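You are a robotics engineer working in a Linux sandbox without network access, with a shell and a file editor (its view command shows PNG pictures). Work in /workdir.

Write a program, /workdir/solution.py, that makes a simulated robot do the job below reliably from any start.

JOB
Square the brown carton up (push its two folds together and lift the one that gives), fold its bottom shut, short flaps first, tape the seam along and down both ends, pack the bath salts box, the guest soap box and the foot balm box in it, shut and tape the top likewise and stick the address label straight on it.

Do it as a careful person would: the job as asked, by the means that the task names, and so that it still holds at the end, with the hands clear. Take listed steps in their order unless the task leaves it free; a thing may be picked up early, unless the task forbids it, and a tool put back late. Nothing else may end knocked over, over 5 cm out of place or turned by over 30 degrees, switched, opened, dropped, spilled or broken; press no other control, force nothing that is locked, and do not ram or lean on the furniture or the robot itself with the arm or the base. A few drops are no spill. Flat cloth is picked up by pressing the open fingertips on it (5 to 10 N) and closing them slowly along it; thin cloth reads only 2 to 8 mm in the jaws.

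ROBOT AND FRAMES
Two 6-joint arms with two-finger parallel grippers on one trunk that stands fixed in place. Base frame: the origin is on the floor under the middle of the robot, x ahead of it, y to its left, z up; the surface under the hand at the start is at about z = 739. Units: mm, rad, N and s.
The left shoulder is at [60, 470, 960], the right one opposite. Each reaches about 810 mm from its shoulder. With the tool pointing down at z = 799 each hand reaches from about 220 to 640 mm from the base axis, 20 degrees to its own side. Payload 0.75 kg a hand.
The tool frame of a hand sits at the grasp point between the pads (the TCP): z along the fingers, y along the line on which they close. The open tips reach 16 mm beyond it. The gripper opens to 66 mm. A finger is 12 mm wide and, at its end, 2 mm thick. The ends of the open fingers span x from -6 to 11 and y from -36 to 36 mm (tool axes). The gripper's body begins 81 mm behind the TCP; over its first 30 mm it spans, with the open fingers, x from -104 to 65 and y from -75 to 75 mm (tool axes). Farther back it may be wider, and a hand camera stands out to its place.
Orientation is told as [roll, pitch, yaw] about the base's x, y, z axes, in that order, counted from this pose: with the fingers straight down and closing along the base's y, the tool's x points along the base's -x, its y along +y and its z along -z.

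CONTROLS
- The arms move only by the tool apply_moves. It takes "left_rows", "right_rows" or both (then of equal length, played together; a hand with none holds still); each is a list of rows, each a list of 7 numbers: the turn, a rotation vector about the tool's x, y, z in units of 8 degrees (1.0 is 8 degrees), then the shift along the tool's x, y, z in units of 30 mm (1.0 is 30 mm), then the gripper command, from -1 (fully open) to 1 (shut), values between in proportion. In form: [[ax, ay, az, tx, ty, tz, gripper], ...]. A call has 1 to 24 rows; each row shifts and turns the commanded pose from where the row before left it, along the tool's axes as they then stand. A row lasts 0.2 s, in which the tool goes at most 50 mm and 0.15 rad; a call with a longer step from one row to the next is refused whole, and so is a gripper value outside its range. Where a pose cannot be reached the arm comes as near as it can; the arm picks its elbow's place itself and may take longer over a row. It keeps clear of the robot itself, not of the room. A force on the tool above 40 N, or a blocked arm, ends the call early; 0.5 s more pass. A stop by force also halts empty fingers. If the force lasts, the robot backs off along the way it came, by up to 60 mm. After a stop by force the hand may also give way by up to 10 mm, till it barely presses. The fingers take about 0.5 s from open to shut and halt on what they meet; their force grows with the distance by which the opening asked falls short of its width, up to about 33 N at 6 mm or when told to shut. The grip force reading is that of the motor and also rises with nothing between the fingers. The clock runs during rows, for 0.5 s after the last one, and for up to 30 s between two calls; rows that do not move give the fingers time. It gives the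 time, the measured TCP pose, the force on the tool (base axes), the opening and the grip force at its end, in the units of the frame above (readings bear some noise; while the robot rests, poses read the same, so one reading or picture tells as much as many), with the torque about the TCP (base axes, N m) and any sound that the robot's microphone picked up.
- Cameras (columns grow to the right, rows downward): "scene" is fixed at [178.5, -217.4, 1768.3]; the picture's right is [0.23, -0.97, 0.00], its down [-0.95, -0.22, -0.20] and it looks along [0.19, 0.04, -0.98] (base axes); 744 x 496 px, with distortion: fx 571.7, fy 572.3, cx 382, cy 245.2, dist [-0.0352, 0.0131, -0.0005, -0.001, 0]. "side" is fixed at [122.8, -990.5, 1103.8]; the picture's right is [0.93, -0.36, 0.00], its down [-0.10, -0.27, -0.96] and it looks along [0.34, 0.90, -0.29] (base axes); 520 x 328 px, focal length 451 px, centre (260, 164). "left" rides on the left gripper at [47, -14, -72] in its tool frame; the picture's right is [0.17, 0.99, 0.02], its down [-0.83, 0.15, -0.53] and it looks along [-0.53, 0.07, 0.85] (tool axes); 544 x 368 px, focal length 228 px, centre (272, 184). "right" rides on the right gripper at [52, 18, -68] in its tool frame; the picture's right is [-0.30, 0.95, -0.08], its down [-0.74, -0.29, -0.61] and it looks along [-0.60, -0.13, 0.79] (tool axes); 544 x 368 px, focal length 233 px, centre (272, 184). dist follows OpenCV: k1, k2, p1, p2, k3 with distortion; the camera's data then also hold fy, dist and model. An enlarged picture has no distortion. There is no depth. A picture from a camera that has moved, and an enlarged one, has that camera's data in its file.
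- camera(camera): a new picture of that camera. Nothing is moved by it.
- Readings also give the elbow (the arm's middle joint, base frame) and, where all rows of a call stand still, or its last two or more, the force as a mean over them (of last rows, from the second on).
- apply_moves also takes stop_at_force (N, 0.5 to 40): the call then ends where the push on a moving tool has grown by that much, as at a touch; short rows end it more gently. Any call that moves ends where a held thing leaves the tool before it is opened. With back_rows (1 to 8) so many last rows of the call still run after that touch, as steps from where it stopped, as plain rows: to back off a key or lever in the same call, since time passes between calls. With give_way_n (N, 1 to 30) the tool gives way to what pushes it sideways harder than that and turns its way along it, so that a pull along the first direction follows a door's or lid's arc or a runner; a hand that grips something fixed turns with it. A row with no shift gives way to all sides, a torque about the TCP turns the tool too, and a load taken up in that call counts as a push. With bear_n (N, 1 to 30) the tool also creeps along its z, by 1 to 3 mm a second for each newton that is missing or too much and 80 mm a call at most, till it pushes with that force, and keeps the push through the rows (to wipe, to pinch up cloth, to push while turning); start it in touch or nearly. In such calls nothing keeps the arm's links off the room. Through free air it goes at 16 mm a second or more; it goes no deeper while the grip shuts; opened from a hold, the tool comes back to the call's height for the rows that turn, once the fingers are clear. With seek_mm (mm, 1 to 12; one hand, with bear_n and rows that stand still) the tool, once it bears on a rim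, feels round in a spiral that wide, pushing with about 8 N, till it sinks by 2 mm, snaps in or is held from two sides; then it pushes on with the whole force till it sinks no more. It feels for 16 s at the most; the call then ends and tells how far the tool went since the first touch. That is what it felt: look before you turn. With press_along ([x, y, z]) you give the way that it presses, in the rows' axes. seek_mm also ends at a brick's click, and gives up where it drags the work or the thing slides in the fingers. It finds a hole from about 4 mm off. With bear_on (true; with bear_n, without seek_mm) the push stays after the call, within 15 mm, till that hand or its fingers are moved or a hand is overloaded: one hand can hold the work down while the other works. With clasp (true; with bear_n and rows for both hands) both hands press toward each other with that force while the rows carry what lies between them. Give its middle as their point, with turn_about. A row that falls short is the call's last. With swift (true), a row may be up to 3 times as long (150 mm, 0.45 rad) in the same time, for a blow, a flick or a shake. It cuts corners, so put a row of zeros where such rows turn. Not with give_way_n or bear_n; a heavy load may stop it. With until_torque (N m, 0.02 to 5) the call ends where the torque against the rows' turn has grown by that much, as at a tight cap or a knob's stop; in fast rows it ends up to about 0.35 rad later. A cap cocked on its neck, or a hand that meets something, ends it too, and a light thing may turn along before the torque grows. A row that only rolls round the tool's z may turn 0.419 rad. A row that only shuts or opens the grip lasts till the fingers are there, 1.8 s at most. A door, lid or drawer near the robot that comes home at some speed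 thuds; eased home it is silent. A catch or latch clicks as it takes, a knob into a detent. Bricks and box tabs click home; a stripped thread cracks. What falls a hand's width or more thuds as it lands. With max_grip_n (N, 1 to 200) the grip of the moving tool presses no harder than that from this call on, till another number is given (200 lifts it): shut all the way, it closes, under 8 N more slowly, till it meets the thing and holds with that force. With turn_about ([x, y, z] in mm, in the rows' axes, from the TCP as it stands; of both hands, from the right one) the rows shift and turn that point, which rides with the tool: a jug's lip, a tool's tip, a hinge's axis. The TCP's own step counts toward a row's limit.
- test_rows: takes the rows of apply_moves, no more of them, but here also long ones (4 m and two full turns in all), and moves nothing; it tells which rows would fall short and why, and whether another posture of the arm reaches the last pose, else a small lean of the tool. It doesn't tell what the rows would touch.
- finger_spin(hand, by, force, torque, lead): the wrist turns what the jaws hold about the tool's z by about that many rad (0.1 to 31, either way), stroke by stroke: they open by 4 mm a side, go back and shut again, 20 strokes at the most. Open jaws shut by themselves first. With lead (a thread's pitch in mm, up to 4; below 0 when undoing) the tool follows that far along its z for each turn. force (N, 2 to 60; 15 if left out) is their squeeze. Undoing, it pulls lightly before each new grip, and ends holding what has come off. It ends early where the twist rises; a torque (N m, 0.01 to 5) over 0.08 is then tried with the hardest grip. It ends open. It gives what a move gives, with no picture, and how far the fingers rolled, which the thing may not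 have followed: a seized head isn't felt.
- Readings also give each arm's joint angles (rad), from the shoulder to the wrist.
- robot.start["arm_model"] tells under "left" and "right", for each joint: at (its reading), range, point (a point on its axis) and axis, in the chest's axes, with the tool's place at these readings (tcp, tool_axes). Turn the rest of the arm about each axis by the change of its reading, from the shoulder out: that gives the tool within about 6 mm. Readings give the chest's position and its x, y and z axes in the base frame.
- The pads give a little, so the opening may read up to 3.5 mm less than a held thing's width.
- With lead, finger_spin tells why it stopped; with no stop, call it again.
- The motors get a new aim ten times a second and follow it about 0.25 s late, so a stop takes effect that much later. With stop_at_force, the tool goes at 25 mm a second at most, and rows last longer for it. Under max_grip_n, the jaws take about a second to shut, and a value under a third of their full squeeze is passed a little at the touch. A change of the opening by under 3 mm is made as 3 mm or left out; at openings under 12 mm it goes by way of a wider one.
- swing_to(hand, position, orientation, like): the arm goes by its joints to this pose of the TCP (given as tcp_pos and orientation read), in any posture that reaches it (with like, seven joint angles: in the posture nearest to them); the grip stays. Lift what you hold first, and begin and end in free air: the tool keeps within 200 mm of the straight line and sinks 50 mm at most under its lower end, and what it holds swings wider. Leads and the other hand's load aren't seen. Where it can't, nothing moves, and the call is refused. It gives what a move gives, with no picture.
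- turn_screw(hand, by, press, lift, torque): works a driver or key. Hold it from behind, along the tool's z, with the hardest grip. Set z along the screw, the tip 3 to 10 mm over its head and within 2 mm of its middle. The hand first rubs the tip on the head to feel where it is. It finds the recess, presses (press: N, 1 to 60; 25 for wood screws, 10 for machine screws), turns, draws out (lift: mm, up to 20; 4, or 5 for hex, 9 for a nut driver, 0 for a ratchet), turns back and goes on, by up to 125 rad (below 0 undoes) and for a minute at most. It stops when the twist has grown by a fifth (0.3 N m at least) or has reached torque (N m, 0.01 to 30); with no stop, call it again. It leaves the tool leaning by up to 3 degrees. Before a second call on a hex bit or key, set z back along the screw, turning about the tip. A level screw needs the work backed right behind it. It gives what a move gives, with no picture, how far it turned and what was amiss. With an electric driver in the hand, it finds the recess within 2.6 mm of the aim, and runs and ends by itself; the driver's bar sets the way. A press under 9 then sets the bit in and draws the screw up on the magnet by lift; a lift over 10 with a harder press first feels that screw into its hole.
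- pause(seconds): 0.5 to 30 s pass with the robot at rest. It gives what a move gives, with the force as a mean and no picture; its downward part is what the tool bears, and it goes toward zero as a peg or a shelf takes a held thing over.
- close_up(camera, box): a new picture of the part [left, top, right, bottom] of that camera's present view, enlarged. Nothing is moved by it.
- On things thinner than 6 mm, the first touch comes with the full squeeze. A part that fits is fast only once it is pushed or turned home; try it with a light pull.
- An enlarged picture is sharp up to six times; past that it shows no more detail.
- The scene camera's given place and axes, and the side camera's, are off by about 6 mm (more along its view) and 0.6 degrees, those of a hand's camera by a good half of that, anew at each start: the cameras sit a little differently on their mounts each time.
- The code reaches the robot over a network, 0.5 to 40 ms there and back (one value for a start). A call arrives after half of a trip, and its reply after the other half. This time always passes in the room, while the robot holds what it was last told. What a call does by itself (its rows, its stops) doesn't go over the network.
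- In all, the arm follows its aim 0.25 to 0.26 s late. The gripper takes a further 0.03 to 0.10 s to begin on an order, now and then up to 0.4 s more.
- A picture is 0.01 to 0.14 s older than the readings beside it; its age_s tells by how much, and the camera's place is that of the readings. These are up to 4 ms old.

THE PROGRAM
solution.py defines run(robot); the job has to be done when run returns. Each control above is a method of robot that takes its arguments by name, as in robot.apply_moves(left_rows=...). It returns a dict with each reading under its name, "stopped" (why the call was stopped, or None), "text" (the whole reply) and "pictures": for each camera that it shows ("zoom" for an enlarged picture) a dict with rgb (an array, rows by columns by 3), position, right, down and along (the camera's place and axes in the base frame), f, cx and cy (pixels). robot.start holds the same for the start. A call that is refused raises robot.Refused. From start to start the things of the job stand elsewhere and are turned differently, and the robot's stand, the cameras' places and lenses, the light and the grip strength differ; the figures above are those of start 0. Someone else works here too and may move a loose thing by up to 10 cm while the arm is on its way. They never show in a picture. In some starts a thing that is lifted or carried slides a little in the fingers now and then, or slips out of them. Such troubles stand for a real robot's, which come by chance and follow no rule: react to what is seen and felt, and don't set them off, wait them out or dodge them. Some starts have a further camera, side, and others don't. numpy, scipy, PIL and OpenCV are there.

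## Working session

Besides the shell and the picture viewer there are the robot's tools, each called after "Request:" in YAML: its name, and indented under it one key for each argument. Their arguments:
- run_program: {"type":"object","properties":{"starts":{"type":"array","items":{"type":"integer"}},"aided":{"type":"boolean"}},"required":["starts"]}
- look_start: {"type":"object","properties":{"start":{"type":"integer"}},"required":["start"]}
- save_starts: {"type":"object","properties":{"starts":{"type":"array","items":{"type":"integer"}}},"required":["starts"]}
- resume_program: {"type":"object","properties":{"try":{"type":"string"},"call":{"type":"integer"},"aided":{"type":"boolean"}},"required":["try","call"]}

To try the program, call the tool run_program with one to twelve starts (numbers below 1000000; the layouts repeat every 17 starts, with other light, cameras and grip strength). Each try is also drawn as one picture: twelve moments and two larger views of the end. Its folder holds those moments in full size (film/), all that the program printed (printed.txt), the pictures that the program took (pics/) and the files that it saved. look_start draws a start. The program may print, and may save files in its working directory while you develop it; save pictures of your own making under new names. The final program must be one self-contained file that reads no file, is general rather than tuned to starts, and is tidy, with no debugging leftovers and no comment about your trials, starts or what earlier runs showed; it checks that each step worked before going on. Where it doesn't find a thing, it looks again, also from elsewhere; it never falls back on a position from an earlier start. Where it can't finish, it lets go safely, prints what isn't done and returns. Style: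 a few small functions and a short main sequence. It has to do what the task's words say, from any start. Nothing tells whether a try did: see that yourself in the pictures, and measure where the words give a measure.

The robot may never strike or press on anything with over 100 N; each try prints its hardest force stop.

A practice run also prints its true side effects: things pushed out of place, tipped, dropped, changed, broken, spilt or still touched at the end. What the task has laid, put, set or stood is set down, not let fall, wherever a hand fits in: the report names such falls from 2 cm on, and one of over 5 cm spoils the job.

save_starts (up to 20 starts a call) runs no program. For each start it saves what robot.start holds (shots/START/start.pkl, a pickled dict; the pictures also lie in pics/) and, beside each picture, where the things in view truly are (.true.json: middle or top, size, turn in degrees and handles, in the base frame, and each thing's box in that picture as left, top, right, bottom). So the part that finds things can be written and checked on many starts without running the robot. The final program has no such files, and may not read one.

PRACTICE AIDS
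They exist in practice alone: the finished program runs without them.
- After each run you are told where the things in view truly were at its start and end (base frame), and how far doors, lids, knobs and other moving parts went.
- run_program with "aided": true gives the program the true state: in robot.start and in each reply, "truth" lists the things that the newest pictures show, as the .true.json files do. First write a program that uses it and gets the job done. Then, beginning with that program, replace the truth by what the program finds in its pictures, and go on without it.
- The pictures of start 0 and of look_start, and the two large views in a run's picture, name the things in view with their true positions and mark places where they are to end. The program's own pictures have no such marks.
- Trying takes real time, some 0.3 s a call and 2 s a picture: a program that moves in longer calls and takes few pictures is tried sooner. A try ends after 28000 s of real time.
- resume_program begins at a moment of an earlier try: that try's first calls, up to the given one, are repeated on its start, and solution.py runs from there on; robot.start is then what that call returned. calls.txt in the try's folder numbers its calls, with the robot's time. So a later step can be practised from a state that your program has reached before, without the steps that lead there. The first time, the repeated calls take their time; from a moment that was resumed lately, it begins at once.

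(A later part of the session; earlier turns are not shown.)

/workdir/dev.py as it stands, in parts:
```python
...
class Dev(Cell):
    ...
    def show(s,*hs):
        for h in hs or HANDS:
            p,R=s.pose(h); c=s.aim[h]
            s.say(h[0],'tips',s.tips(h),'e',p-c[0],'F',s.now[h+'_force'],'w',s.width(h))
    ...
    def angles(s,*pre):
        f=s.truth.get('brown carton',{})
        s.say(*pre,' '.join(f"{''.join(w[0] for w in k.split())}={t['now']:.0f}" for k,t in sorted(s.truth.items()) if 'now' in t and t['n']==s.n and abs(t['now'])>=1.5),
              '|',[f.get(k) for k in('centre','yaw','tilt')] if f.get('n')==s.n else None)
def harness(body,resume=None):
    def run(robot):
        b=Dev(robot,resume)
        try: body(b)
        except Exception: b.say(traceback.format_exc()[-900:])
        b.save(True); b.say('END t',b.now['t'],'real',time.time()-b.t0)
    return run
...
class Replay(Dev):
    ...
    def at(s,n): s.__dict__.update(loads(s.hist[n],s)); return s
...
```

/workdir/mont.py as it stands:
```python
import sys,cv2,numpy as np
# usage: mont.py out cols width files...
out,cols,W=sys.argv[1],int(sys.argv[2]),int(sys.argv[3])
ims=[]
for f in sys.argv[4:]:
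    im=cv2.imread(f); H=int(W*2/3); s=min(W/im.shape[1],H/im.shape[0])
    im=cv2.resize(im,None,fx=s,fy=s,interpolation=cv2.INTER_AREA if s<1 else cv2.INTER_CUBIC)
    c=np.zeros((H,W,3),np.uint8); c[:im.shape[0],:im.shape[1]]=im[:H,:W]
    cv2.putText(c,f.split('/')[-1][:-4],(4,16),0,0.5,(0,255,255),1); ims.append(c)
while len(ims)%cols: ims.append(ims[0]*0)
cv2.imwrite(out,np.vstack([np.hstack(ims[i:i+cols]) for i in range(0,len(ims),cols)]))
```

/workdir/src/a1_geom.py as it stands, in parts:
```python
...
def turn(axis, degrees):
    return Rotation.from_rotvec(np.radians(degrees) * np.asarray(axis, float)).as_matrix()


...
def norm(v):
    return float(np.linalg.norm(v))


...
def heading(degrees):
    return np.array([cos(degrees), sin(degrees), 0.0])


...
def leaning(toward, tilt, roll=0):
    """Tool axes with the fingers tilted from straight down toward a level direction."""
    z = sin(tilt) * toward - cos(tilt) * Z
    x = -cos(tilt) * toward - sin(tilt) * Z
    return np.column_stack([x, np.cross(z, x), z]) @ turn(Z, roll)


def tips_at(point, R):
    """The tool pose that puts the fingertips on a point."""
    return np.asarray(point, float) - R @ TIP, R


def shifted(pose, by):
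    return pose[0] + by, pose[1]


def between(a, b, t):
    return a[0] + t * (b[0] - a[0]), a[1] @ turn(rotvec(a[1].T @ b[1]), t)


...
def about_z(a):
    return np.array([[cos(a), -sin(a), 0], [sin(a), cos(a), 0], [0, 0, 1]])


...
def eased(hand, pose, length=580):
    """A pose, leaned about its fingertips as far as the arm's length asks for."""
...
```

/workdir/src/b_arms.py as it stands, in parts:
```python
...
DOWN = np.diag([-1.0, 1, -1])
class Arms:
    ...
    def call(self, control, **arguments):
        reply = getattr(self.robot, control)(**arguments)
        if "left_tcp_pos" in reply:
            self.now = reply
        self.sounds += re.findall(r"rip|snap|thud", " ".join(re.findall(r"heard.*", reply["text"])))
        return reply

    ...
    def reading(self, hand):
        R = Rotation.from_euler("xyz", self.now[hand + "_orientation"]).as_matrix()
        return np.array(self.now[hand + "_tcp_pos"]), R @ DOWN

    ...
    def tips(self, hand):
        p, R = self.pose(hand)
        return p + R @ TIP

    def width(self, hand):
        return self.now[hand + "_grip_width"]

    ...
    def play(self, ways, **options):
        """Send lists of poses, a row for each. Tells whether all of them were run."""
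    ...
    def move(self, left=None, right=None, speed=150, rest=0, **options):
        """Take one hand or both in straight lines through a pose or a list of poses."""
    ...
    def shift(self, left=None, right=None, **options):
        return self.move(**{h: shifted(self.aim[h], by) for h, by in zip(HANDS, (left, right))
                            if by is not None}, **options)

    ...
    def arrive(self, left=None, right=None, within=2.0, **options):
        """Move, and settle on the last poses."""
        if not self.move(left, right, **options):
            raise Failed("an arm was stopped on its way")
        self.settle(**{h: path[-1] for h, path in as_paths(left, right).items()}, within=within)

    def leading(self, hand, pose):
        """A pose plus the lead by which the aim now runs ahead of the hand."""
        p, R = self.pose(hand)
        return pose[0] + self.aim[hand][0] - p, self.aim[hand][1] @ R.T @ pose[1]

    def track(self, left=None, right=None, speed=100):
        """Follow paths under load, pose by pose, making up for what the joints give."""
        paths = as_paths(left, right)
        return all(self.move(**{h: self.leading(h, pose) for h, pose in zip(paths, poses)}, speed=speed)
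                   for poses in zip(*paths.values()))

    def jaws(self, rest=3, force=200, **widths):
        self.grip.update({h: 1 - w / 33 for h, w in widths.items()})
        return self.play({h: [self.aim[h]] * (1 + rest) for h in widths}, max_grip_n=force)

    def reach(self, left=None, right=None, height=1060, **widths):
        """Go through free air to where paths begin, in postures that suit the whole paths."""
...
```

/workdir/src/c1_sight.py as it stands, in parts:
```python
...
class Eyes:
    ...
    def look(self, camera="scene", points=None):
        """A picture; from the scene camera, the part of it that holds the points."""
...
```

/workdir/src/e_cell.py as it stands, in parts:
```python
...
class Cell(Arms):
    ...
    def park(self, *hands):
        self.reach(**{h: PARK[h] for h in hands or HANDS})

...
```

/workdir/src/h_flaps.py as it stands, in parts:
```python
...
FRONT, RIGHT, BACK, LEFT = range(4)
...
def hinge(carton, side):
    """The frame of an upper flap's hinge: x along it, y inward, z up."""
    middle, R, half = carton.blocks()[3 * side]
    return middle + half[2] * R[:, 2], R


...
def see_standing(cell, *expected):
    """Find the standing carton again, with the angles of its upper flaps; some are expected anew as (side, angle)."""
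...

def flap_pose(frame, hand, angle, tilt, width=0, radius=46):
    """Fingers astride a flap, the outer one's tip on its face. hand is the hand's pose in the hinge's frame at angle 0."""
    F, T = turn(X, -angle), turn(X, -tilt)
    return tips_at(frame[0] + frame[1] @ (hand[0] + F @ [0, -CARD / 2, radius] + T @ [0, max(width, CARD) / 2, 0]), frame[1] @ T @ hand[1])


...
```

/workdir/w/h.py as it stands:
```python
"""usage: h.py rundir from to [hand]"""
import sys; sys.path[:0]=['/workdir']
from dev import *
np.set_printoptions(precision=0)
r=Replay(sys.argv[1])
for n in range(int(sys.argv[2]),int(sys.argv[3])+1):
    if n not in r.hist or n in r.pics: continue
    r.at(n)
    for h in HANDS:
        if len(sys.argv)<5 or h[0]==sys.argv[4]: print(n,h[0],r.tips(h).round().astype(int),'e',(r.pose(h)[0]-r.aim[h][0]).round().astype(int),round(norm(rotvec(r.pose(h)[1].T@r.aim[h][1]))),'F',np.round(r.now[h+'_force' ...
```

```bash
cd /workdir
python3 - <<'E'
s=open('/workdir/src/h_flaps.py').read()
a=s.index('def flap_pose')
s=s[:a]+'''def pinch_pose(frame, axes, angle, radius=44):
    R = turn(frame[1][:, 0], -angle)
    return eased("right", tips_at(frame[0] + radius * R @ Z, R @ axes))


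def on_flap(frame, angle, off=0):
    """The point on a flap's outer face at which a finger pushes it."""
    radius = np.interp(angle, [20, 90, 120], [62, 44, 36])
    return frame[0] + frame[1] @ turn(X, -angle) @ [0, -CARD / 2 - off, radius]


def astride(frame, axes, point, width=66):
    """The upright hand astride a hinge, with the tip of its outer finger on a point."""
    return eased("right", tips_at(point + width / 2 * frame[1][:, 1], axes))


def across(carton, side):
    """The upright right hand with its jaws across a flap."""
    return about_z(carton.yaw + 90 * (side % 2)) @ DOWN


def bend_flap(cell, side, angle):
    """Turn a flap in a pinch; it springs back about half way."""
    frame, axes, begin = hinge(cell.carton, side), across(cell.carton, side), cell.carton.flaps[side]
    arc = [pinch_pose(frame, axes, a) for a in np.linspace(begin, angle, 5)]
    cell.reach(right=[pinch_pose(frame, axes, begin, 100)] + arc, right_width=50, height=1020)
    cell.arrive(right=arc[0])
    cell.jaws(right=0)
    cell.move(right=[shifted(cell.leading("right", pose), -10 * Z) for pose in arc + arc[3:1:-1]], speed=100)
    cell.jaws(right=66)
    cell.move(right=pinch_pose(frame, axes, 0, 110))
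    see_standing(cell, (side, (begin + angle) / 2))


def squeeze_short_flaps(cell):
    """Push both short flaps down at once, so that the light carton stays where it is."""
    near, far, axes = hinge(cell.carton, LEFT), hinge(cell.carton, RIGHT), across(cell.carton, RIGHT)
    steps = [(0, 20)] + [(a, 0) for a in range(0, 121, 15)]
    left = [tips_at(on_flap(near, *step), leaning(cell.carton.axes[:, 0], 40)) for step in steps]
    right = [astride(far, axes, on_flap(far, *step), 46) for step in steps]
    cell.reach([shifted(left[0], 45 * Z)] + left, [shifted(right[0], 45 * Z)] + right, height=1020, left_width=0, right_width=46)
    cell.arrive(left[0], right[0])
    cell.move(left, right, speed=70, rest=25)
    cell.angles("squeezed"); cell.show()  # DEV
    cell.move(left[-3:3:-1] + [shifted(left[3], 50 * Z)], right[-3:3:-1] + [shifted(right[3], 50 * Z)], speed=100)
    cell.park("left")
    see_standing(cell, (LEFT, 62), (RIGHT, 62))


def crease(cell, side):
    """Squeeze a short flap toward its wall, so far that it stays level afterwards."""
    frame, axes = hinge(cell.carton, side), across(cell.carton, side)

    def pose(inward, height, width=66):
        return astride(frame, axes, frame[0] + frame[1] @ [0, inward, height], width)

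    cell.reach(right=pose(-16, 100), right_width=66, height=1000)
    cell.arrive(right=pose(-16, 40))
    for step in (-15, 15, 66), (-13, -8, 66), (-6, -28, 66), (-2, -28, 44), (-2, -28, 20):
        cell.grip["right"] = 1 - step[2] / 33
        cell.track(right=pose(*step))
        cell.angles(cell.width("right"), frame[1].T @ (cell.tips("right") - frame[0]), frame[1].T @ cell.now["right_force"])  # DEV
    cell.call("pause", seconds=6)
    cell.grip["right"] = -1
    cell.move(right=[cell.leading("right", pose(-10, h)) for h in (-20, 110)], speed=60)
    see_standing(cell, (side, 92))


def hold_down(cell, along, across, width, force=14):
    """Press on the carton's top with the left hand, and go on pressing."""
    pose = tips_at(cell.carton.at(along, across, HALF_HEIGHT[0] + CARD), leaning(cell.carton.axes[:, 0], 40))
    if norm(cell.pose("left")[0] - pose[0]) > 90:
        cell.reach([shifted(pose, 70 * Z - 60 * cell.carton.axes[:, 0]), pose], height=1020)
    else:
        cell.shift(30 * Z)
    cell.grip["left"] = 1 - width / 33
    cell.arrive(shifted(pose, 14 * Z), within=3)
    cell.bear("left", force)
    cell.angles("held", cell.carton.axes.T @ (cell.tips("left") - cell.carton.middle), cell.now["left_force"])  # DEV


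def fold_long_flap(cell, side):
    frame, axes = hinge(cell.carton, side), across(cell.carton, side)
    path = [astride(frame, axes, on_flap(frame, a, 12 * (a < 0))) for a in (-1, 15, 30, 45, 60, 75, 90)]
    cell.reach(right=[eased("right", shifted(path[0], 42 * Z))] + path, right_width=66, height=1020)
    cell.arrive(right=path[0])
    for pose in path[1:]:
        cell.track(right=pose)
        cell.angles(frame[1].T @ (cell.pose("right")[0] - pose[0]), frame[1].T @ cell.now["right_force"])  # DEV
    cell.bear("right", 16)
    cell.angles("down", cell.carton.axes.T @ (cell.tips("right") - cell.carton.middle), cell.now["right_force"])  # DEV


def fold_flaps(cell):
    bend_flap(cell, RIGHT, 45)
    squeeze_short_flaps(cell)
    for side in RIGHT, LEFT:
        assert cell.carton.flaps[side] > 45
        crease(cell, side)
        assert cell.carton.flaps[side] > 75
    hold_down(cell, -92, 32, 0)
    fold_long_flap(cell, FRONT)
    hold_down(cell, -80, -32, 0)
    fold_long_flap(cell, BACK)
    hold_down(cell, -80, 0, 66, 18)
    cell.shift(right=80 * Z)
'''
open('/workdir/src/h_flaps.py','w').write(s)
s=open('/workdir/src/b_arms.py').read()
s=s.replace('''    def jaws(self''','''    def bear(self, hand, force):
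        """Press straight down, till the hand is moved again."""
        self.play({hand: [self.aim[hand]] * 10}, bear_n=force, bear_on=True, press_along=(-self.reading(hand)[1][2]).tolist())

    def jaws(self''')
open('/workdir/src/b_arms.py','w').write(s)
E
cat > solution.py <<'E'
import sys; sys.path.insert(0,'/workdir')
from dev import *
def body(b):
    fold_flaps(b)
    b.park('right'); see_standing(b,(0,90),(2,90)); b.eyes.look('left')
run=harness(body,('066_start0',221))
E
python3 dry.py
cat > all.sh <<'E'
#!/bin/bash
# logs of the last run number (TAIL lines each)
cd /workdir; r=${1:-$(ls runs | tail -1 | cut -c1-3)}; for d in $(ls -dv runs/${r}_*); do echo "## $d"; grep -E "${G:-.}" $d/log.txt | sed 's/ bw=[0-9]*//; s/ rw=[0-9]*//g; s/\.0\b//g; s/  */ /g; s/, / /g' | cut -c1-${W:-200} | tail -${TAIL:-8}; done
E
```

```text
dry t=79 calls=61 arm-arm -13 hold_down:125<fold_flaps:153
  arm-arm -27 hold_down:129<fold_flaps:153
  arm-arm -24 hold_down:130<fold_flaps:153
  arm-arm -28 fold_long_flap:137<fold_flaps:154
  arm-arm 13 fold_long_flap:140<fold_flaps:154
  arm-arm 25 hold_down:129<fold_flaps:155
  arm-arm 25 hold_down:130<fold_flaps:155
  arm-arm -2 fold_long_flap:137<fold_flaps:156
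  arm-arm 4 fold_long_flap:140<fold_flaps:156
  arm-arm 3 fold_flaps:158<body:4
```

```bash
cd /workdir && python3 - <<'E'
s=open('/workdir/src/h_flaps.py').read()
s=s.replace("for side in RIGHT, LEFT:","for side in LEFT, RIGHT:").replace("hold_down(cell, -80,","hold_down(cell, -90,").replace("on_flap(frame, a, 12 * (a < 0)))","on_flap(frame, a, 12 * (a < 0)) + 22 * cell.carton.axes[:, 0])")
open('/workdir/src/h_flaps.py','w').write(s)
E
python3 dry.py
```

```text
dry t=80 calls=61 
```

Request:
resume_program:
  try: "066_start0"
  call: 221
  aided: true

```text
start 0: the program ran to its end; ended at 466 s after 65 calls; force stops 0; side effects: gift carton is still touched; gift carton left bottom is still touched; gift carton back bottom is still touched; gift carton front bottom is still touched; picture: runs/069_start0/film.png
truly, at the start (base frame, mm): brown carton middle [380.0, -240.0, 741.0], turned -55.0 degrees; bath salts box middle [356.0, 133.0, 757.0], turned 112.0 degrees; brown carton inside top [344.0, -265.0, 817.0], turned -55.0 degrees; guest soap box middle [286.0, -2.0, 753.0], turned -20.0 degrees; foot balm box middle [250.0, 121.0, 755.0], turned -87.0 degrees; address label middle [499.0, 56.0, 814.0], turned -52.0 degrees; brown carton back bottom flap middle [393.0, -413.0, 750.0], turned to 0.0 degrees (shut 90.0, open 0.0); label feeder middle [519.0, 72.0, 776.0], turned -52.0 degrees; brown carton back wall middle [466.0, -363.0, 750.0], turned to 178.0 degrees (shut 90.0, open 0.0); brown carton right bottom flap middle [416.0, -440.0, 743.0], turned to -0.0 degrees (shut 90.0, open 0.0); brown carton front bottom flap middle [307.0, -290.0, 741.0], turned to 0.0 degrees (shut 90.0, open 0.0); brown carton left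 bottom flap middle [290.0, -259.0, 747.0], turned to 0.0 degrees (shut 90.0, open 0.0); brown carton left top flap middle [430.0, -162.0, 747.0], turned to 0.0 degrees (shut 90.0, open 0.0); brown carton left wall middle [360.0, -211.0, 747.0], turned to 2.0 degrees (shut 90.0, open 0.0); brown carton back top flap middle [539.0, -312.0, 750.0], turned to 0.0 degrees (shut 90.0, open 0.0); brown carton front top flap middle [453.0, -189.0, 741.0], turned to 0.0 degrees (shut 90.0, open 0.0)
truly, at the end (base frame, mm): brown carton middle [387.0, -228.0, 865.0], turned -26.0 degrees; bath salts box middle [356.0, 133.0, 757.0], turned 112.0 degrees; brown carton inside top [421.0, -158.0, 909.0], turned -26.0 degrees; guest soap box middle [379.0, 299.0, 753.0], turned 180.0 degrees; foot balm box middle [250.0, 121.0, 755.0], turned -87.0 degrees; address label middle [499.0, 56.0, 814.0], turned -52.0 degrees; brown carton left bottom flap middle [350.0, -125.0, 887.0], turned to 128.0 degrees (shut 90.0, open 0.0); brown carton front bottom flap middle [388.0, -226.0, 954.0], turned to 1.2 degrees (shut 90.0, open 0.0); brown carton left wall middle [324.0, -111.0, 864.0], turned to 87.4 degrees (shut 90.0, open 0.0); brown carton right bottom flap middle [491.0, -191.0, 911.0], turned to 89.6 degrees (shut 90.0, open 0.0); brown carton back wall middle [461.0, -93.0, 863.0], turned to 92.6 degrees (shut 90.0, open 0.0); brown carton back bottom flap middle [460.0, -95.0, 952.0], turned to 5.1 degrees (shut 90.0, open 0.0); brown carton right wall middle [524.0, -209.0, 864.0], turned to 87.4 degrees (shut 90.0, open 0.0); brown carton left top flap middle [323.0, -112.0, 779.0], turned to -0.2 degrees (shut 90.0, open 0.0); brown carton front top flap middle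 [385.0, -231.0, 776.0], turned to -4.5 degrees (shut 90.0, open 0.0); brown carton back top flap middle [456.0, -103.0, 775.0], turned to 15.0 degrees (shut 90.0, open 0.0)
truly, parts that move: brown carton back bottom flap turns from 90 (shut) to 0 (open) degrees: 0 at the start, -1.3 to 5.1 on the way, 5.1 at the end; brown carton back wall turns from 90 (shut) to 0 (open) degrees: 178 at the start, 92.1 to 178 on the way, 92.6 at the end; brown carton right bottom flap turns from 90 (shut) to 0 (open) degrees: -0 at the start, -0 to 151.3 on the way, 89.6 at the end; brown carton front bottom flap turns from 90 (shut) to 0 (open) degrees: 0 at the start, -1.4 to 9.5 on the way, 1.2 at the end; brown carton left bottom flap turns from 90 (shut) to 0 (open) degrees: 0 at the start, 0 to 151 on the way, 128 at the end; brown carton left top flap turns from 90 (shut) to 0 (open) degrees: 0 at the start, -0.2 to 0 on the way, -0.2 at the end; brown carton left wall turns from 90 (shut) to 0 (open) degrees: 2 at the start, 2 to 87.9 on the way, 87.4 at the end; brown carton back top flap turns from 90 (shut) to 0 (open) degrees: 0 at the start, 0 to 15 on the way, 15 at the end
```

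```bash
cd /workdir && TAIL=100 ./all.sh
```

```text
## runs/069_start0
[232] seen [ 405. -194.5 -42.9 87.3 1. 17. 3. 0. ] [86.5] [ 406.5 -193.2 865. ] lw=88 rbf=16 | [[352 -247 865] -43 90]
[240] squeezed btf=6 lbf=130 lw=87 rbf=112 | [[359 -257 865] -39 90]
[240] l tips [ 353.1 -141.9 898.9] e [ 7.4 -0.5 1. ] F [5.4 -11.6 8] w 0
[240] r tips [ 445.9 -225.8 897.3] e [-2.5 5.5 -0.6] F [-0.5 1.3 5.4] w 45.8
[243] seen [ 405.1 -202.3 -39.7 87.2 -1. 66. 1. 78. ] [84.6] [ 406. -201.5 865. ] btf=2 lbf=76 lw=87 rbf=65 | [[354 -258 865] -40 90]
[250] 66.1 [-2.2 16.7 24.8] [-1.1 -0.2 3.5] btf=2 lbf=76 lw=87 rbf=65 | [[354 -258 865] -40 90]
[251] 65.8 [-1.1 19.2 -5.8] [-1.2 -0.6 3.8] btf=2 lbf=97 lw=87 rbf=65 | [[354 -258 865] -40 90]
[252] 66.1 [ -0.5 26.2 -27.3] [ 0.6 -0.5 3.9] btf=2 lbf=117 lw=87 rbf=65 | [[355 -259 865] -40 90]
[253] 44.4 [ -0.2 25.6 -28.5] [-0.2 0.6 3.1] btf=2 lbf=125 lw=87 rbf=65 | [[359 -261 865] -39 90]
[254] 20 [ 0.7 7.2 -29.3] [0.1 1.6 3.2] btf=2 lbf=151 lw=88 rbf=65 | [[358 -258 871] -38 90]
[257] seen [ 407.6 -201.8 -37.4 87.6 -1. 64. 0. 92. ] [84.2] [ 410. -201.2 865. ] lbf=91 lw=88 rbf=65 | [[361 -260 865] -38 90]
[264] 65.8 [-0.3 18.6 22.8] [ 1.9 -1.2 1.7] lbf=91 lw=88 rbf=69 | [[361 -260 865] -38 90]
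[265] 65.8 [-0.1 19.9 -0.2] [0.3 0.3 3.8] lbf=91 lw=88 rbf=92 | [[361 -260 865] -38 90]
[266] 65.5 [ -1.2 23. -27.4] [ 0.1 -0.6 4.5] lbf=91 lw=88 rbf=117 | [[361 -260 865] -38 90]
[267] 43.8 [ -0.6 23. -31.7] [-5.2 2.5 2.9] btf=2 lbf=91 lw=88 rbf=128 | [[357 -259 865] -37 90]
[268] STOP ['stopped in row 1 (right hand): the held thing left the tool; the commanded pose is now the measured one']
[268] 20.9 [ -0.9 9.4 -31. ] [-2. 1. 1.2] lbf=90 lw=88 rbf=150 | [[358 -264 865] -35 90]
[271] seen [ 403.9 -204.6 -35.1 87.4 -1. 92. 1. 94.6] [76.3] [ 404.8 -203.5 865. ] lbf=90 lw=88 rbf=90 | [[358 -264 865] -35 90]
[276] held [-87.1 28.6 27.6] [1.3 -0.3 3.5] lbf=128 lw=87 rbf=90 | [[345 -256 878] -35 90]
[280] [ 5.9 -5.8 -5. ] [ 0.4 -9.1 -1.3] btf=4 fbf=4 lbf=134 lw=87 rbf=90 | [[353 -253 877] -34 91]
[281] [10.9 -4.7 0.2] [ 2.5 -10.5 0.3] btf=9 fbf=8 lbf=133 lw=87 rbf=90 | [[365 -249 876] -32 91]
[282] [ 2.8 -1.1 0.8] [ 3.7 -10.5 2.7] bbf=2 btf=12 fbf=10 lbf=132 lw=87 rbf=90 | [[375 -239 872] -30 91]
[283] [ 3.1 -0.3 3.8] [ 4.8 -8.4 6.1] bbf=2 btf=13 fbf=10 ftf=-2 lbf=129 lw=87 rbf=90 | [[382 -235 868] -27 91]
[284] [-0.2 2.2 2.5] [ 3.3 -9.3 11.4] bbf=4 btf=14 fbf=9 ftf=-4 lbf=128 lw=87 rbf=90 | [[386 -229 865] -26 91]
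[285] [-4.8 1.5 -1.2] [ 3.6 -6.8 7.3] bbf=5 btf=15 fbf=2 ftf=-4 lbf=128 lw=87 rbf=90 | [[387 -229 865] -26 91]
[286] down [11.7 2.7 35.8] [-1.4 -7.8 18.4] bbf=5 btf=15 ftf=-4 lbf=128 lw=87 rbf=90 | [[387 -228 865] -26 91]
[286] Traceback (most recent call last):
 File "/workdir/dev.py" line 62 in run
 try: body(b)
 ~~~~^^^
 File "solution.py" line 4 in body
 fold_flaps(b)
 ~~~~~~~~~~^^^
 File "/workdir/src/h_flaps.py" line 155 in fold_flaps
 hold_down(cell -90 -32 0)
 ~~~~~~~~~^^^^^^^^^^^^^^^^^^^
 File "/workdir/src/h_flaps.py" line 125 in hold_down
 cell.reach([shifted(pose 70 * Z - 60 * cell.carton.axes[: 0]) pose] height=1020)
 ~~~~~~~~~~^^^^^^^^^^^^^^^^^^^^^^^^^^^^^^^^^^^^^^^^^^^^^^^^^^^^^^^^^^^^^^^^^^^^^^^^^^
 File "/workdir/src/b_arms.py" line 133 in reach
 raise Failed("a place is out of reach")
dev.Failed: a place is out of reach
[286] END t 465.8 real 113.4
```

```bash
cd /workdir
python3 - <<'E'
s=open('/workdir/src/h_flaps.py').read()
s=s.replace("about_z(carton.yaw + 90 * (side % 2)) @ DOWN","about_z(carton.yaw + carton.corner * (side % 2)) @ DOWN")
a=s.index('def hold_down')
s=s[:a]+'''def hold_pose(carton, along=-85):
    """The open left hand on both long flaps."""
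    return tips_at(carton.at(along, 0, HALF_HEIGHT[0] + CARD), leaning(carton.axes[:, 0], 40))


def long_flap_paths(carton):
    far, near = hinge(carton, BACK), hinge(carton, FRONT)
    axes = leaning(heading(carton.yaw - 35), 62)
    return ([tips_at(far[0] + far[1] @ [10, inward, height], axes) for inward, height in ((-24, 105), (-12, 58), (66, 42), (66, 10))],
            [tips_at(point + 22 * near[1][:, 0], leaning(near[1][:, 1], 40))
             for point in [on_flap(near, 0, 20) + 45 * Z, on_flap(near, 0, 20)] + [on_flap(near, a) for a in range(15, 91, 15)]])


def fold_long_flaps(cell):
    """The right hand folds the near flap against the left one's support, and holds it while that folds the far one."""
    (left, right), hold = long_flap_paths(cell.carton), hold_pose(cell.carton)
    cell.reach(left + [hold], right, height=1020, left_width=0, right_width=66)
    cell.arrive(left[1], right[1])
    cell.move(right=right[2:], speed=70)
    cell.angles("near"); cell.show()  # DEV
    cell.bear("right", 16)
    cell.angles("near")  # DEV
    cell.move(left[2], speed=70)  # DEV
    cell.angles("far", cell.carton.axes.T @ (cell.tips("left") - cell.carton.middle))  # DEV
    cell.move(left[2:], speed=70)
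    cell.angles("far", cell.carton.axes.T @ (cell.tips("left") - cell.carton.middle))  # DEV
    cell.bear("left", 16)
    cell.call("pause", seconds=5)
    cell.angles("far", cell.carton.axes.T @ (cell.tips("left") - cell.carton.middle)); cell.show()  # DEV
    hold = hold_pose(see_standing(cell, (FRONT, 90), (BACK, 90)))
    cell.shift(70 * Z, speed=80)
    cell.grip["left"] = -1
    cell.arrive(shifted(hold, 55 * Z))
    cell.move(cell.leading("left", shifted(hold, 4 * Z)), speed=60)
    cell.bear("left", 20)
    cell.shift(right=80 * Z)
    cell.angles("held", cell.carton.axes.T @ (cell.tips("left") - cell.carton.middle)); cell.show()  # DEV


def fold_flaps(cell):
    bend_flap(cell, RIGHT, 45)
    squeeze_short_flaps(cell)
    for side in LEFT, RIGHT:
        assert cell.carton.flaps[side] > 45
        crease(cell, side)
        assert cell.carton.flaps[side] > 75
    fold_long_flaps(cell)
'''
s=s.replace('''        cell.angles(cell.width("right"), frame[1].T @ (cell.tips("right") - frame[0]), frame[1].T @ cell.now["right_force"])  # DEV
''','''    cell.angles(cell.width("right"), frame[1].T @ (cell.tips("right") - frame[0]))  # DEV
''')
open('/workdir/src/h_flaps.py','w').write(s)
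E
python3 dry.py
```

```text
dry t=79 calls=45 arm-arm 28 fold_long_flaps:147<fold_flaps:167
  arm-arm 20 fold_long_flaps:153<fold_flaps:167
```

```bash
cd /workdir && python3 - <<'E'
s=open('/workdir/src/h_flaps.py').read()
s=s.replace("point + 22 * near","point + 32 * near").replace("along=-85","along=-88")
open('/workdir/src/h_flaps.py','w').write(s)
E
python3 dry.py
```

```text
dry t=79 calls=45 arm-arm 27 fold_long_flaps:147<fold_flaps:167
  arm-arm 26 fold_long_flaps:153<fold_flaps:167
```

Request:
resume_program:
  try: "066_start0"
  call: 221
  aided: true

```text
start 0: the program ran to its end; ended at 400 s after 22 calls; force stops 0; side effects: none; picture: runs/070_start0/film.png
truly, at the start (base frame, mm): brown carton middle [380.0, -240.0, 741.0], turned -55.0 degrees; bath salts box middle [356.0, 133.0, 757.0], turned 112.0 degrees; brown carton inside top [344.0, -265.0, 817.0], turned -55.0 degrees; guest soap box middle [286.0, -2.0, 753.0], turned -20.0 degrees; foot balm box middle [250.0, 121.0, 755.0], turned -87.0 degrees; address label middle [499.0, 56.0, 814.0], turned -52.0 degrees; brown carton back bottom flap middle [393.0, -413.0, 750.0], turned to 0.0 degrees (shut 90.0, open 0.0); label feeder middle [519.0, 72.0, 776.0], turned -52.0 degrees; brown carton back wall middle [466.0, -363.0, 750.0], turned to 178.0 degrees (shut 90.0, open 0.0); brown carton right bottom flap middle [416.0, -440.0, 743.0], turned to -0.0 degrees (shut 90.0, open 0.0); brown carton front bottom flap middle [307.0, -290.0, 741.0], turned to 0.0 degrees (shut 90.0, open 0.0); brown carton left bottom flap middle [290.0, -259.0, 747.0], turned to 0.0 degrees (shut 90.0, open 0.0); brown carton left top flap middle [430.0, -162.0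, 747.0], turned to 0.0 degrees (shut 90.0, open 0.0); brown carton left wall middle [360.0, -211.0, 747.0], turned to 2.0 degrees (shut 90.0, open 0.0); brown carton back top flap middle [539.0, -312.0, 750.0], turned to 0.0 degrees (shut 90.0, open 0.0); brown carton front top flap middle [453.0, -189.0, 741.0], turned to 0.0 degrees (shut 90.0, open 0.0)
truly, at the end (base frame, mm): brown carton middle [335.0, -241.0, 865.0], turned -3.0 degrees; bath salts box middle [356.0, 133.0, 757.0], turned 112.0 degrees; brown carton inside top [339.0, -164.0, 910.0], turned -3.0 degrees; guest soap box middle [379.0, 299.0, 753.0], turned 180.0 degrees; foot balm box middle [250.0, 121.0, 755.0], turned -87.0 degrees; address label middle [499.0, 56.0, 814.0], turned -52.0 degrees; brown carton right bottom flap middle [471.0, -174.0, 949.0], turned to 14.6 degrees (shut 90.0, open 0.0); brown carton front bottom flap middle [335.0, -241.0, 954.0], turned to -1.3 degrees (shut 90.0, open 0.0); brown carton back bottom flap middle [402.0, -97.0, 954.0], turned to -8.1 degrees (shut 90.0, open 0.0); brown carton right wall middle [480.0, -178.0, 865.0], turned to 67.0 degrees (shut 90.0, open 0.0); brown carton back wall middle [401.0, -102.0, 865.0], turned to 113.0 degrees (shut 90.0, open 0.0); brown carton left bottom flap middle [257.0, -165.0, 950.0], turned to 1.3 degrees (shut 90.0, open 0.0); brown carton right top flap middle [480.0, -179.0, 780.0], turned to -1.3 degrees (shut 90.0, open 0.0); brown carton left wall middle [257.0, -164.0, 865.0], turned to 67.0 degrees (shut 90.0, open 0.0); brown carton front top flap middle [335.0, -241.0, 776.0], turned to -0.2 degrees (shut 90.0, open 0.0); brown carton back top flap middle [401.0, -102.0, 776.0], turned to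 0.2 degrees (shut 90.0, open 0.0)
truly, parts that move: brown carton back bottom flap turns from 90 (shut) to 0 (open) degrees: 0 at the start, -10.4 to 1 on the way, -8.1 at the end; brown carton back wall turns from 90 (shut) to 0 (open) degrees: 178 at the start, 92.7 to 178 on the way, 113 at the end; brown carton right bottom flap turns from 90 (shut) to 0 (open) degrees: -0 at the start, -0 to 24.2 on the way, 14.6 at the end; brown carton front bottom flap turns from 90 (shut) to 0 (open) degrees: 0 at the start, -1.3 to 0 on the way, -1.3 at the end; brown carton left bottom flap turns from 90 (shut) to 0 (open) degrees: 0 at the start, 0 to 1.5 on the way, 1.3 at the end; brown carton left top flap turns from 90 (shut) to 0 (open) degrees: 0 at the start, -0.2 to 0 on the way, -0.2 at the end; brown carton left wall turns from 90 (shut) to 0 (open) degrees: 2 at the start, 2 to 87.3 on the way, 67 at the end; brown carton back top flap turns from 90 (shut) to 0 (open) degrees: 0 at the start, 0 to 4.5 on the way, 0.2 at the end
```

```bash
cd /workdir && TAIL=100 ./all.sh; for r in 047 049 053 054; do echo "#### $r"; cat runs/${r}_start8/solution.py | grep -v '^import\|^from\|^sys'; done
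```

```text
## runs/070_start0
[232] seen [ 405.4 -190.8 -44.3 86.3 1. 16. 1. 0. ] [86.2] [ 407. -189.5 865. ] lw=87 rbf=16 | [[350 -241 865] -44 90]
[240] squeezed bbf=-10 btf=4 lbf=2 lw=40 rbf=15 rtf=-2 | [[306 -243 865] -17 90]
[240] l tips [ 339.2 -145.3 913.9] e [-7.7 -8.3 15.8] F [0 -5 14.9] w 0
[240] r tips [ 454.5 -238. 898. ] e [ 6.1 -9.8 0.2] F [3 -1.5 5.7] w 46.4
[243] seen [ 384.8 -165.3 -25.5 83. 10.2 26. 63. 2. ] [22.4] [ 368.2 -171.2 865. ] bbf=-8 lw=67 rbf=15 | [[335 -241 865] -3 90]
[243] Traceback (most recent call last):
 File "/workdir/dev.py" line 62 in run
 try: body(b)
 ~~~~^^^
 File "solution.py" line 4 in body
 fold_flaps(b)
 ~~~~~~~~~~^^^
 File "/workdir/src/h_flaps.py" line 164 in fold_flaps
 assert cell.carton.flaps[side] > 45
 ^^^^^^^^^^^^^^^^^^^^^^^^^^^^
AssertionError
[243] END t 400.1 real 44.6
#### 047
def body(b):
    C,ex,n,up,th=tcarton(b); ex=heading(bearing(ex)); n=np.cross(Z,ex); F=np.array([ex,n,Z])
    t=b.truth['red tape gun']; g=np.array(t['centre']); G=about_z(t['yaw']); H=g+G@[-46,-18,-3]
    R=leaning(G@X,32,180)
    b.reach(right=[(H+Z*70-G@X*20,R),(H,R)],right_width=66)
    b.move(right=(H+Z*40,R)); b.settle(right=(H+Z*40,R))
    b.shift(right=-Z*40,speed=60); b.settle(right=(H,R)); b.jaws(right=0); b.show('right')
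    b.move(right=(H+Z*260-G@X*130,leaning(G@X,10,180)),speed=80,rest=2); b.zoom('side',g+Z*200-G@X*120,250)
    def cal():
        c,G,k=tgun(b); p,R=b.pose('right')
        if k<b.n: G=R@leaning(X,50,180).T; c=p+G@[46,18,3]
        b.v.update(rol=R.T@(c+G@[139,-55,0]-p),RG=G.T@R,C=C,F=F,off=0*Z); b.say(k,b.v['rol'],rotvec(G.T@R@leaning(X,0,180).T)); return Tape(b)
    t=cal()
    b.reach(right=[t.gp(160,85,-35),t.gp(0,65,25),t.gp(-125,0,50)],height=1140); b.move(right=t.gp(150,15,-35)); b.settle(right=t.gp(150,15,-35)); t.rep('start',200)
    t=cal()
    b.move(right=t.gp(135,15,-35));b.settle(right=t.gp(135,15,-35)); t.rep('near')
    t.off=b.v['off']=b.aim['right'][0]-t.gp(135,15,-35)[0]
    for x,pic in((122,0),(114,0),(106,100),(98,100),(88,100),(78,100)): t.go(x,15,-35,pic)
run=harness(body,('043_start8',136))
#### 049
def body(b):
    C,ex,n,up,th=tcarton(b); ex=heading(bearing(ex)); n=np.cross(Z,ex); F=np.array([ex,n,Z])
    def cal():
        c,G,k=tgun(b); p,R=b.pose('right')
        if k<b.n: G=R@leaning(X,50,180).T; c=p+G@[46,18,3]
        b.v.update(rol=R.T@(c+G@[139,-55,0]-p),RG=G.T@R,C=C,F=F,off=0*Z); b.say(k,b.v['rol'],rotvec(G.T@R@leaning(X,0,180).T)); return Tape(b)
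    t=cal()
    b.reach(right=[t.gp(155,30,-35),t.gp(125,60,-10),t.gp(0,65,25),t.gp(-125,0,50)],height=1140); b.move(right=t.gp(150,15,-35)); b.settle(right=t.gp(150,15,-35)); t.rep('start',200)
    t=cal()
    b.move(right=t.gp(135,15,-35));b.settle(right=t.gp(135,15,-35)); t.rep('near')
    t.off=b.v['off']=b.aim['right'][0]-t.gp(135,15,-35)[0]
    for x,pic in((122,0),(114,0),(106,100),(98,100),(88,100),(78,100)): t.go(x,15,-35,pic)
run=harness(body,('047_start8',148))
#### 053
def body(b):
    C,ex,n,up,th=tcarton(b); ex=heading(bearing(ex)); n=np.cross(Z,ex); F=np.array([ex,n,Z]); b.v.update(C=C,F=F)
    t=Tape(b)
    RL=leaning(heading(-90),50,0); P=C+F.T@[-5,20,54]
    b.grip['left']=1; b.move(left=tips_at(P+40*Z+130*Y+30*X,RL))
    for x,z,a in((62,85,10),(62,85,10),(62,48,10),(20,48,10),(-20,48,10),(-60,48,10),(-98,48,10)): t.fgo(x,z,a,speed=70)
    b.move(left=tips_at(P+25*Z,RL)); b.settle(left=tips_at(P+15*Z,RL)); b.shift(left=-40*Z,speed=60); b.say(F@(b.tips('left')-C),b.now['left_force'])
    for x,z,a in((-110,50,10),(-135,70,30),(-142,60,46),(-140,40,49),(-115,40,52),(-104,40,52),(-104,20,52),(-104,0,52)): t.fgo(x,z,a,speed=60)
    b.zoom('side',C-110*ex+20*Z,150)
    for x,z,a in((-140,0,50),(-150,0,30),(-165,0,10),(-185,0,0),(-215,0,0),(-240,30,0)): t.fgo(x,z,a,speed=80)
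    b.zoom('side',C-110*ex+20*Z,150); b.move(left=tips_at(P+40*Z+130*Y+30*X,RL)); b.zoom('scene',C-50*ex+50*Z,170)
run=harness(body,('051_start8',177))
#### 054
def frame(b):
    C,ex,n,up,th=tcarton(b); ex=heading(bearing(ex)); n=np.cross(Z,ex); F=np.array([ex,n,Z]); b.v.update(C=C,F=F); return C,ex,n,F,Tape(b)
def body(b):
    C,ex,n,F,t=frame(b)
    RL=leaning(heading(-80),55,0); P=C+F.T@[-8,95,0]
    t.go(-98,85,10)
    b.move(left=[tips_at(P+70*Z+40*n-50*ex,RL),tips_at(P,RL)]); b.settle(left=tips_at(P,RL)); b.shift(-80*n,-55*n,speed=60); b.angles('pushed')
    if b.now['t']!=b.robot.start['t']: C,ex,n,F,t=frame(b)
    else: C=t.C=C-55*n
    b.shift(left=35*n+75*Z)
    c,G,k=tgun(b); p,R=b.pose('right'); b.say(R.T@(c+G@[139,-55,0]-p),rotvec(G.T@R@leaning(X,0,180).T))
    RL=leaning(heading(-75),55,0); P=C+F.T@[25,40,54]
    for x,z,a in((-95,85,10),(-95,48,10),(-116,50,10),(-135,62,30)): t.fgo(x,z,a,speed=60)
    b.move(left=tips_at(P+25*Z,RL)); b.settle(left=tips_at(P+15*Z,RL)); b.shift(left=-40*Z,speed=60); b.say(F@(b.tips('left')-C),b.now['left_force'])
    for x,z,a in((-150,58,52),(-150,38,52),(-125,38,52),(-114,38,52),(-114,20,52),(-114,0,52)): t.fgo(x,z,a,speed=60)
    b.zoom('side',C-110*ex+20*Z,150)
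    for x,z,a in((-150,0,50),(-160,0,30),(-175,0,10),(-195,0,0),(-225,0,0),(-250,30,0)): t.fgo(x,z,a,speed=80)
    b.zoom('side',C-110*ex+20*Z,150); b.zoom('scene',C-50*ex+50*Z,170)
run=harness(body,('053_start8',185))
```

```bash
cd /workdir; python3 - <<'E'
s=open('/workdir/src/h_flaps.py').read()
s=s.replace("point + 32 * near","point + 38 * near").replace("[10, inward, height]","[14, inward, height]")
s=s.replace('''    cell.move(right=[shifted(cell.leading("right", pose), -10 * Z) for pose in arc + arc[3:1:-1]], speed=100)
''','''    arc = [shifted(cell.leading("right", pose), -10 * Z) for pose in arc]
    cell.move(right=arc, speed=100, rest=25)
    cell.move(right=arc[3:1:-1], speed=100)
''')
a=s.index('def squeeze_short_flaps'); b=s.index('def crease')
s=s[:a]+'''def push_short_flaps(cell):
    """Push the short flaps down in turn, while the other hand keeps the light carton from sliding."""
    near, far, axes = hinge(cell.carton, LEFT), hinge(cell.carton, RIGHT), across(cell.carton, RIGHT)
    steps = {side: [(cell.carton.flaps[side], 14)] + [(a, 0) for a in np.linspace(cell.carton.flaps[side], 112, 8)] for side in (LEFT, RIGHT)}
    left = [eased("left", tips_at(on_flap(near, *step), leaning(near[1][:, 1], 40))) for step in steps[LEFT]]
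    right = [astride(far, axes, on_flap(far, *step)) for step in steps[RIGHT]]
    cell.reach([eased("left", shifted(left[0], 45 * Z))] + left, [shifted(right[0], 45 * Z)] + right, height=1020, left_width=0, right_width=66)
    cell.arrive(left[0], right[0])
    cell.move(cell.leading("left", between(left[0], left[1], 0.75)), cell.leading("right", right[1]))
    cell.grip["right"] = -0.4
    for pose in right[2:]:
        cell.move(right=shifted(pose, -4 * far[1][:, 1]), speed=70)
        cell.angles("right", far[1].T @ (cell.tips("right") - far[0]) - 23 * Y)  # DEV
    for pose in left[1:]:
        cell.move(pose, speed=70)
        cell.angles("left", near[1].T @ (cell.tips("left") - near[0]))  # DEV
    cell.call("pause", seconds=5)
    cell.move(left[-3:3:-1] + [eased("left", shifted(left[3], 50 * Z))], right[-3:3:-1] + [shifted(right[3], 50 * Z)], speed=100)
    cell.park("left")
    see_standing(cell, (LEFT, 62), (RIGHT, 62))


'''+s[b:]
s=s.replace("squeeze_short_flaps(cell)","push_short_flaps(cell)")
open('/workdir/src/h_flaps.py','w').write(s)
E
python3 dry.py
```

```text
dry t=84 calls=62 arm-arm 26 fold_long_flaps:156<fold_flaps:176
```

Request:
resume_program:
  try: "066_start0"
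  call: 221
  aided: true

```text
start 0: the program ran to its end; ended at 457 s after 67 calls; force stops 0; side effects: none; picture: runs/071_start0/film.png
truly, at the start (base frame, mm): brown carton middle [380.0, -240.0, 741.0], turned -55.0 degrees; bath salts box middle [356.0, 133.0, 757.0], turned 112.0 degrees; brown carton inside top [344.0, -265.0, 817.0], turned -55.0 degrees; guest soap box middle [286.0, -2.0, 753.0], turned -20.0 degrees; foot balm box middle [250.0, 121.0, 755.0], turned -87.0 degrees; address label middle [499.0, 56.0, 814.0], turned -52.0 degrees; brown carton back bottom flap middle [393.0, -413.0, 750.0], turned to 0.0 degrees (shut 90.0, open 0.0); label feeder middle [519.0, 72.0, 776.0], turned -52.0 degrees; brown carton back wall middle [466.0, -363.0, 750.0], turned to 178.0 degrees (shut 90.0, open 0.0); brown carton right bottom flap middle [416.0, -440.0, 743.0], turned to -0.0 degrees (shut 90.0, open 0.0); brown carton front bottom flap middle [307.0, -290.0, 741.0], turned to 0.0 degrees (shut 90.0, open 0.0); brown carton left bottom flap middle [290.0, -259.0, 747.0], turned to 0.0 degrees (shut 90.0, open 0.0); brown carton left top flap middle [430.0, -162.0, 747.0], turned to 0.0 degrees (shut 90.0, open 0.0); brown carton left wall middle [360.0, -211.0, 747.0], turned to 2.0 degrees (shut 90.0, open 0.0); brown carton back top flap middle [539.0, -312.0, 750.0], turned to 0.0 degrees (shut 90.0, open 0.0); brown carton front top flap middle [453.0, -189.0, 741.0], turned to 0.0 degrees (shut 90.0, open 0.0)
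truly, at the end (base frame, mm): brown carton middle [274.0, -164.0, 865.0], turned -41.0 degrees; bath salts box middle [356.0, 133.0, 757.0], turned 112.0 degrees; brown carton inside top [324.0, -106.0, 910.0], turned -41.0 degrees; guest soap box middle [379.0, 299.0, 753.0], turned 180.0 degrees; foot balm box middle [250.0, 121.0, 755.0], turned -87.0 degrees; address label middle [499.0, 56.0, 814.0], turned -52.0 degrees; brown carton right bottom flap middle [404.0, -175.0, 947.0], turned to 22.3 degrees (shut 90.0, open 0.0); brown carton right wall middle [414.0, -186.0, 865.0], turned to 83.8 degrees (shut 90.0, open 0.0); brown carton back bottom flap middle [387.0, -59.0, 954.0], turned to -0.2 degrees (shut 90.0, open 0.0); brown carton front bottom flap middle [273.0, -164.0, 954.0], turned to -1.5 degrees (shut 90.0, open 0.0); brown carton back wall middle [387.0, -59.0, 865.0], turned to 96.2 degrees (shut 90.0, open 0.0); brown carton right top flap middle [414.0, -186.0, 780.0], turned to 0.0 degrees (shut 90.0, open 0.0); brown carton left bottom flap middle [246.0, -37.0, 950.0], turned to -1.2 degrees (shut 90.0, open 0.0); brown carton back top flap middle [386.0, -60.0, 776.0], turned to 1.1 degrees (shut 90.0, open 0.0); brown carton front top flap middle [274.0, -163.0, 776.0], turned to 0.3 degrees (shut 90.0, open 0.0); brown carton left wall middle [246.0, -37.0, 865.0], turned to 83.8 degrees (shut 90.0, open 0.0)
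truly, parts that move: brown carton back bottom flap turns from 90 (shut) to 0 (open) degrees: 0 at the start, -0.2 to 1 on the way, -0.2 at the end; brown carton back wall turns from 90 (shut) to 0 (open) degrees: 178 at the start, 92.7 to 178 on the way, 96.2 at the end; brown carton right bottom flap turns from 90 (shut) to 0 (open) degrees: -0 at the start, -0 to 42.5 on the way, 22.3 at the end; brown carton front bottom flap turns from 90 (shut) to 0 (open) degrees: 0 at the start, -1.5 to 0 on the way, -1.5 at the end; brown carton left bottom flap turns from 90 (shut) to 0 (open) degrees: 0 at the start, -1.2 to 10.8 on the way, -1.2 at the end; brown carton left top flap turns from 90 (shut) to 0 (open) degrees: 0 at the start, -0.2 to 0 on the way, -0.2 at the end; brown carton left wall turns from 90 (shut) to 0 (open) degrees: 2 at the start, 2 to 87.3 on the way, 83.8 at the end; brown carton back top flap turns from 90 (shut) to 0 (open) degrees: 0 at the start, 0 to 4.1 on the way, 1.1 at the end
```

```bash
cd /workdir && TAIL=100 ./all.sh
```

```text
## runs/071_start0
[234] seen [ 406.3 -191.5 -44.7 86.7 0. 22. 2. 0. ] [84.7] [ 407.5 -191. 865. ] lw=87 rbf=22 | [[351 -243 865] -45 90]
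[242] right [-1.3 32. 47.8] lw=87 rbf=30 | [[345 -237 865] -45 90]
[243] right [-0.7 41.2 37. ] lw=86 rbf=28 | [[334 -225 865] -44 90]
[244] right [-0.9 41.9 26.8] lw=86 rbf=32 | [[332 -222 865] -44 90]
[245] right [-0.1 47.5 14.9] lw=85 rbf=23 | [[321 -210 865] -44 90]
[246] right [-0.5 46.2 4.9] lw=85 rbf=23 | [[319 -208 865] -43 90]
[247] right [ 0.7 45.7 -1.1] btf=2 lw=85 rbf=22 | [[319 -206 865] -43 90]
[248] right [ 3. 37.3 -1.9] btf=3 ftf=-2 lw=85 rbf=22 | [[325 -209 870] -43 90]
[249] left [ 1.1 -3.2 54.7] btf=4 ftf=-3 lw=85 rbf=22 | [[323 -205 867] -43 90]
[250] left [ 0.8 12.1 50.8] btf=4 ftf=-3 lw=85 rbf=22 | [[324 -206 869] -43 90]
[251] left [ 4.2 26.3 46.7] btf=4 ftf=-3 lbf=11 lw=84 rbf=22 | [[323 -206 868] -43 90]
[252] left [-0.7 36.5 26.3] btf=4 lw=84 rbf=22 | [[324 -209 870] -43 90]
[253] left [ 0.1 40.9 16. ] ftf=-2 lbf=2 lw=84 rbf=22 | [[323 -209 869] -42 90]
[254] left [ 2.2 44.4 11.1] ftf=-3 lbf=8 lw=83 rbf=22 | [[321 -207 867] -42 90]
[255] left [ 2.4 44.9 8.6] fbf=-2 ftf=-3 lbf=10 lw=83 rbf=22 | [[320 -205 865] -41 90]
[256] left [ 2.9 41.8 11. ] fbf=-2 ftf=-3 lbf=7 lw=83 rbf=22 | [[320 -205 865] -41 90]
[260] seen [ 406.7 -192.3 -42.8 78.1 -1. 62. 0. 57.8] [44.2] [ 371.2 -155. 865. ] fbf=-2 lw=84 rbf=22 | [[313 -205 865] -43 90]
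[271] 20 [ -0.5 7.8 -26.8] fbf=-2 lw=84 rbf=22 | [[296 -188 865] -44 90]
[274] seen [ 389.4 -164.8 -37.5 73. 9. 55. -35. 91. ] [18.5] [ 355. -139. 865.] fbf=-2 lw=84 rbf=22 | [[296 -188 865] -44 90]
[285] 19.4 [ -2.8 6.5 -32. ] fbf=-2 lw=84 rbf=22 | [[274 -164 865] -41 90]
[288] seen [ 368.6 -150.1 -41.2 76.4 -1. 97.5 -1. 101.2] [33.7] [ 330.2 -111.5 865. ] fbf=-2 lw=84 rbf=22 | [[274 -164 865] -41 90]
[288] Traceback (most recent call last):
 File "/workdir/dev.py" line 62 in run
 try: body(b)
 ~~~~^^^
 File "solution.py" line 4 in body
 fold_flaps(b)
 ~~~~~~~~~~^^^
 File "/workdir/src/h_flaps.py" line 176 in fold_flaps
 fold_long_flaps(cell)
 ~~~~~~~~~~~~~~~^^^^^^
 File "/workdir/src/h_flaps.py" line 146 in fold_long_flaps
 cell.reach(left + [hold] right height=1020 left_width=0 right_width=66)
 ~~~~~~~~~~^^^^^^^^^^^^^^^^^^^^^^^^^^^^^^^^^^^^^^^^^^^^^^^^^^^^^^^^^^^^^^^^^
 File "/workdir/src/b_arms.py" line 133 in reach
 raise Failed("a place is out of reach")
dev.Failed: a place is out of reach
[288] END t 456.9 real 92.4
```

```bash
cd /workdir && python3 w/h.py 071_start0 235 244 l; ls runs/071_start0/film; sed -n '235p;241p;245p;250p' runs/071_start0/calls.txt; python3 mont.py w/a.png 3 560 $(ls runs/071_start0/film/* | sed -n '4,6p')
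```

```text
235 l [ 313  -99 1010] e [ -4   1 -11] 1 F [-2  8 -2] q [-71  29  63  18  53 -29] w 0.0
236 l [ 313 -101  971] e [-3  0 -5] 1 F [1 0 3] q [-71  30  69  20  46 -32] w 0.0
237 l [ 316 -102  970] e [ -3  -1 -11] 1 F [ 1 -3  2] q [-71  30  69  21  45 -33] w 0.0
238 l [ 317 -100  970] e [ -2   1 -18] 2 F [ 0  1 -2] q [-71  30  69  21  45 -33] w 0.0
239 l [ 317 -100  970] e [ -2   2 -23] 3 F [ 1  1 -4] q [-71  30  69  20  45 -32] w 0.0
240 l [ 317 -101  972] e [ -1   1 -28] 3 F [ 1 -4 -2] q [-71  30  69  21  45 -32] w 0.0
241 l [ 321 -109  994] e [ -3   2 -10] 1 F [-2  7  0] q [-70  30  66  20  46 -31] w 0.0
242 l [ 322 -108  994] e [ -2   2 -10] 2 F [-2  6 -1] q [-70  30  66  20  46 -31] w 0.0
243 l [ 322 -108  994] e [ -2   2 -10] 2 F [-3  7 -1] q [-70  30  66  20  46 -31] w 0.0
244 l [ 322 -108  994] e [ -2   2 -10] 2 F [-3  6  0] q [-70  30  66  20  46 -31] w 0.0
00_359s.png
01_359s.png
02_379s.png
03_379s.png
04_400s.png
05_400s.png
06_421s.png
07_421s.png
08_443s.png
09_443s.png
10_457s.png
11_457s.png
235 385.4 s apply_moves
241 390.3 s apply_moves
245 393.6 s apply_moves
250 397.8 s apply_moves
```

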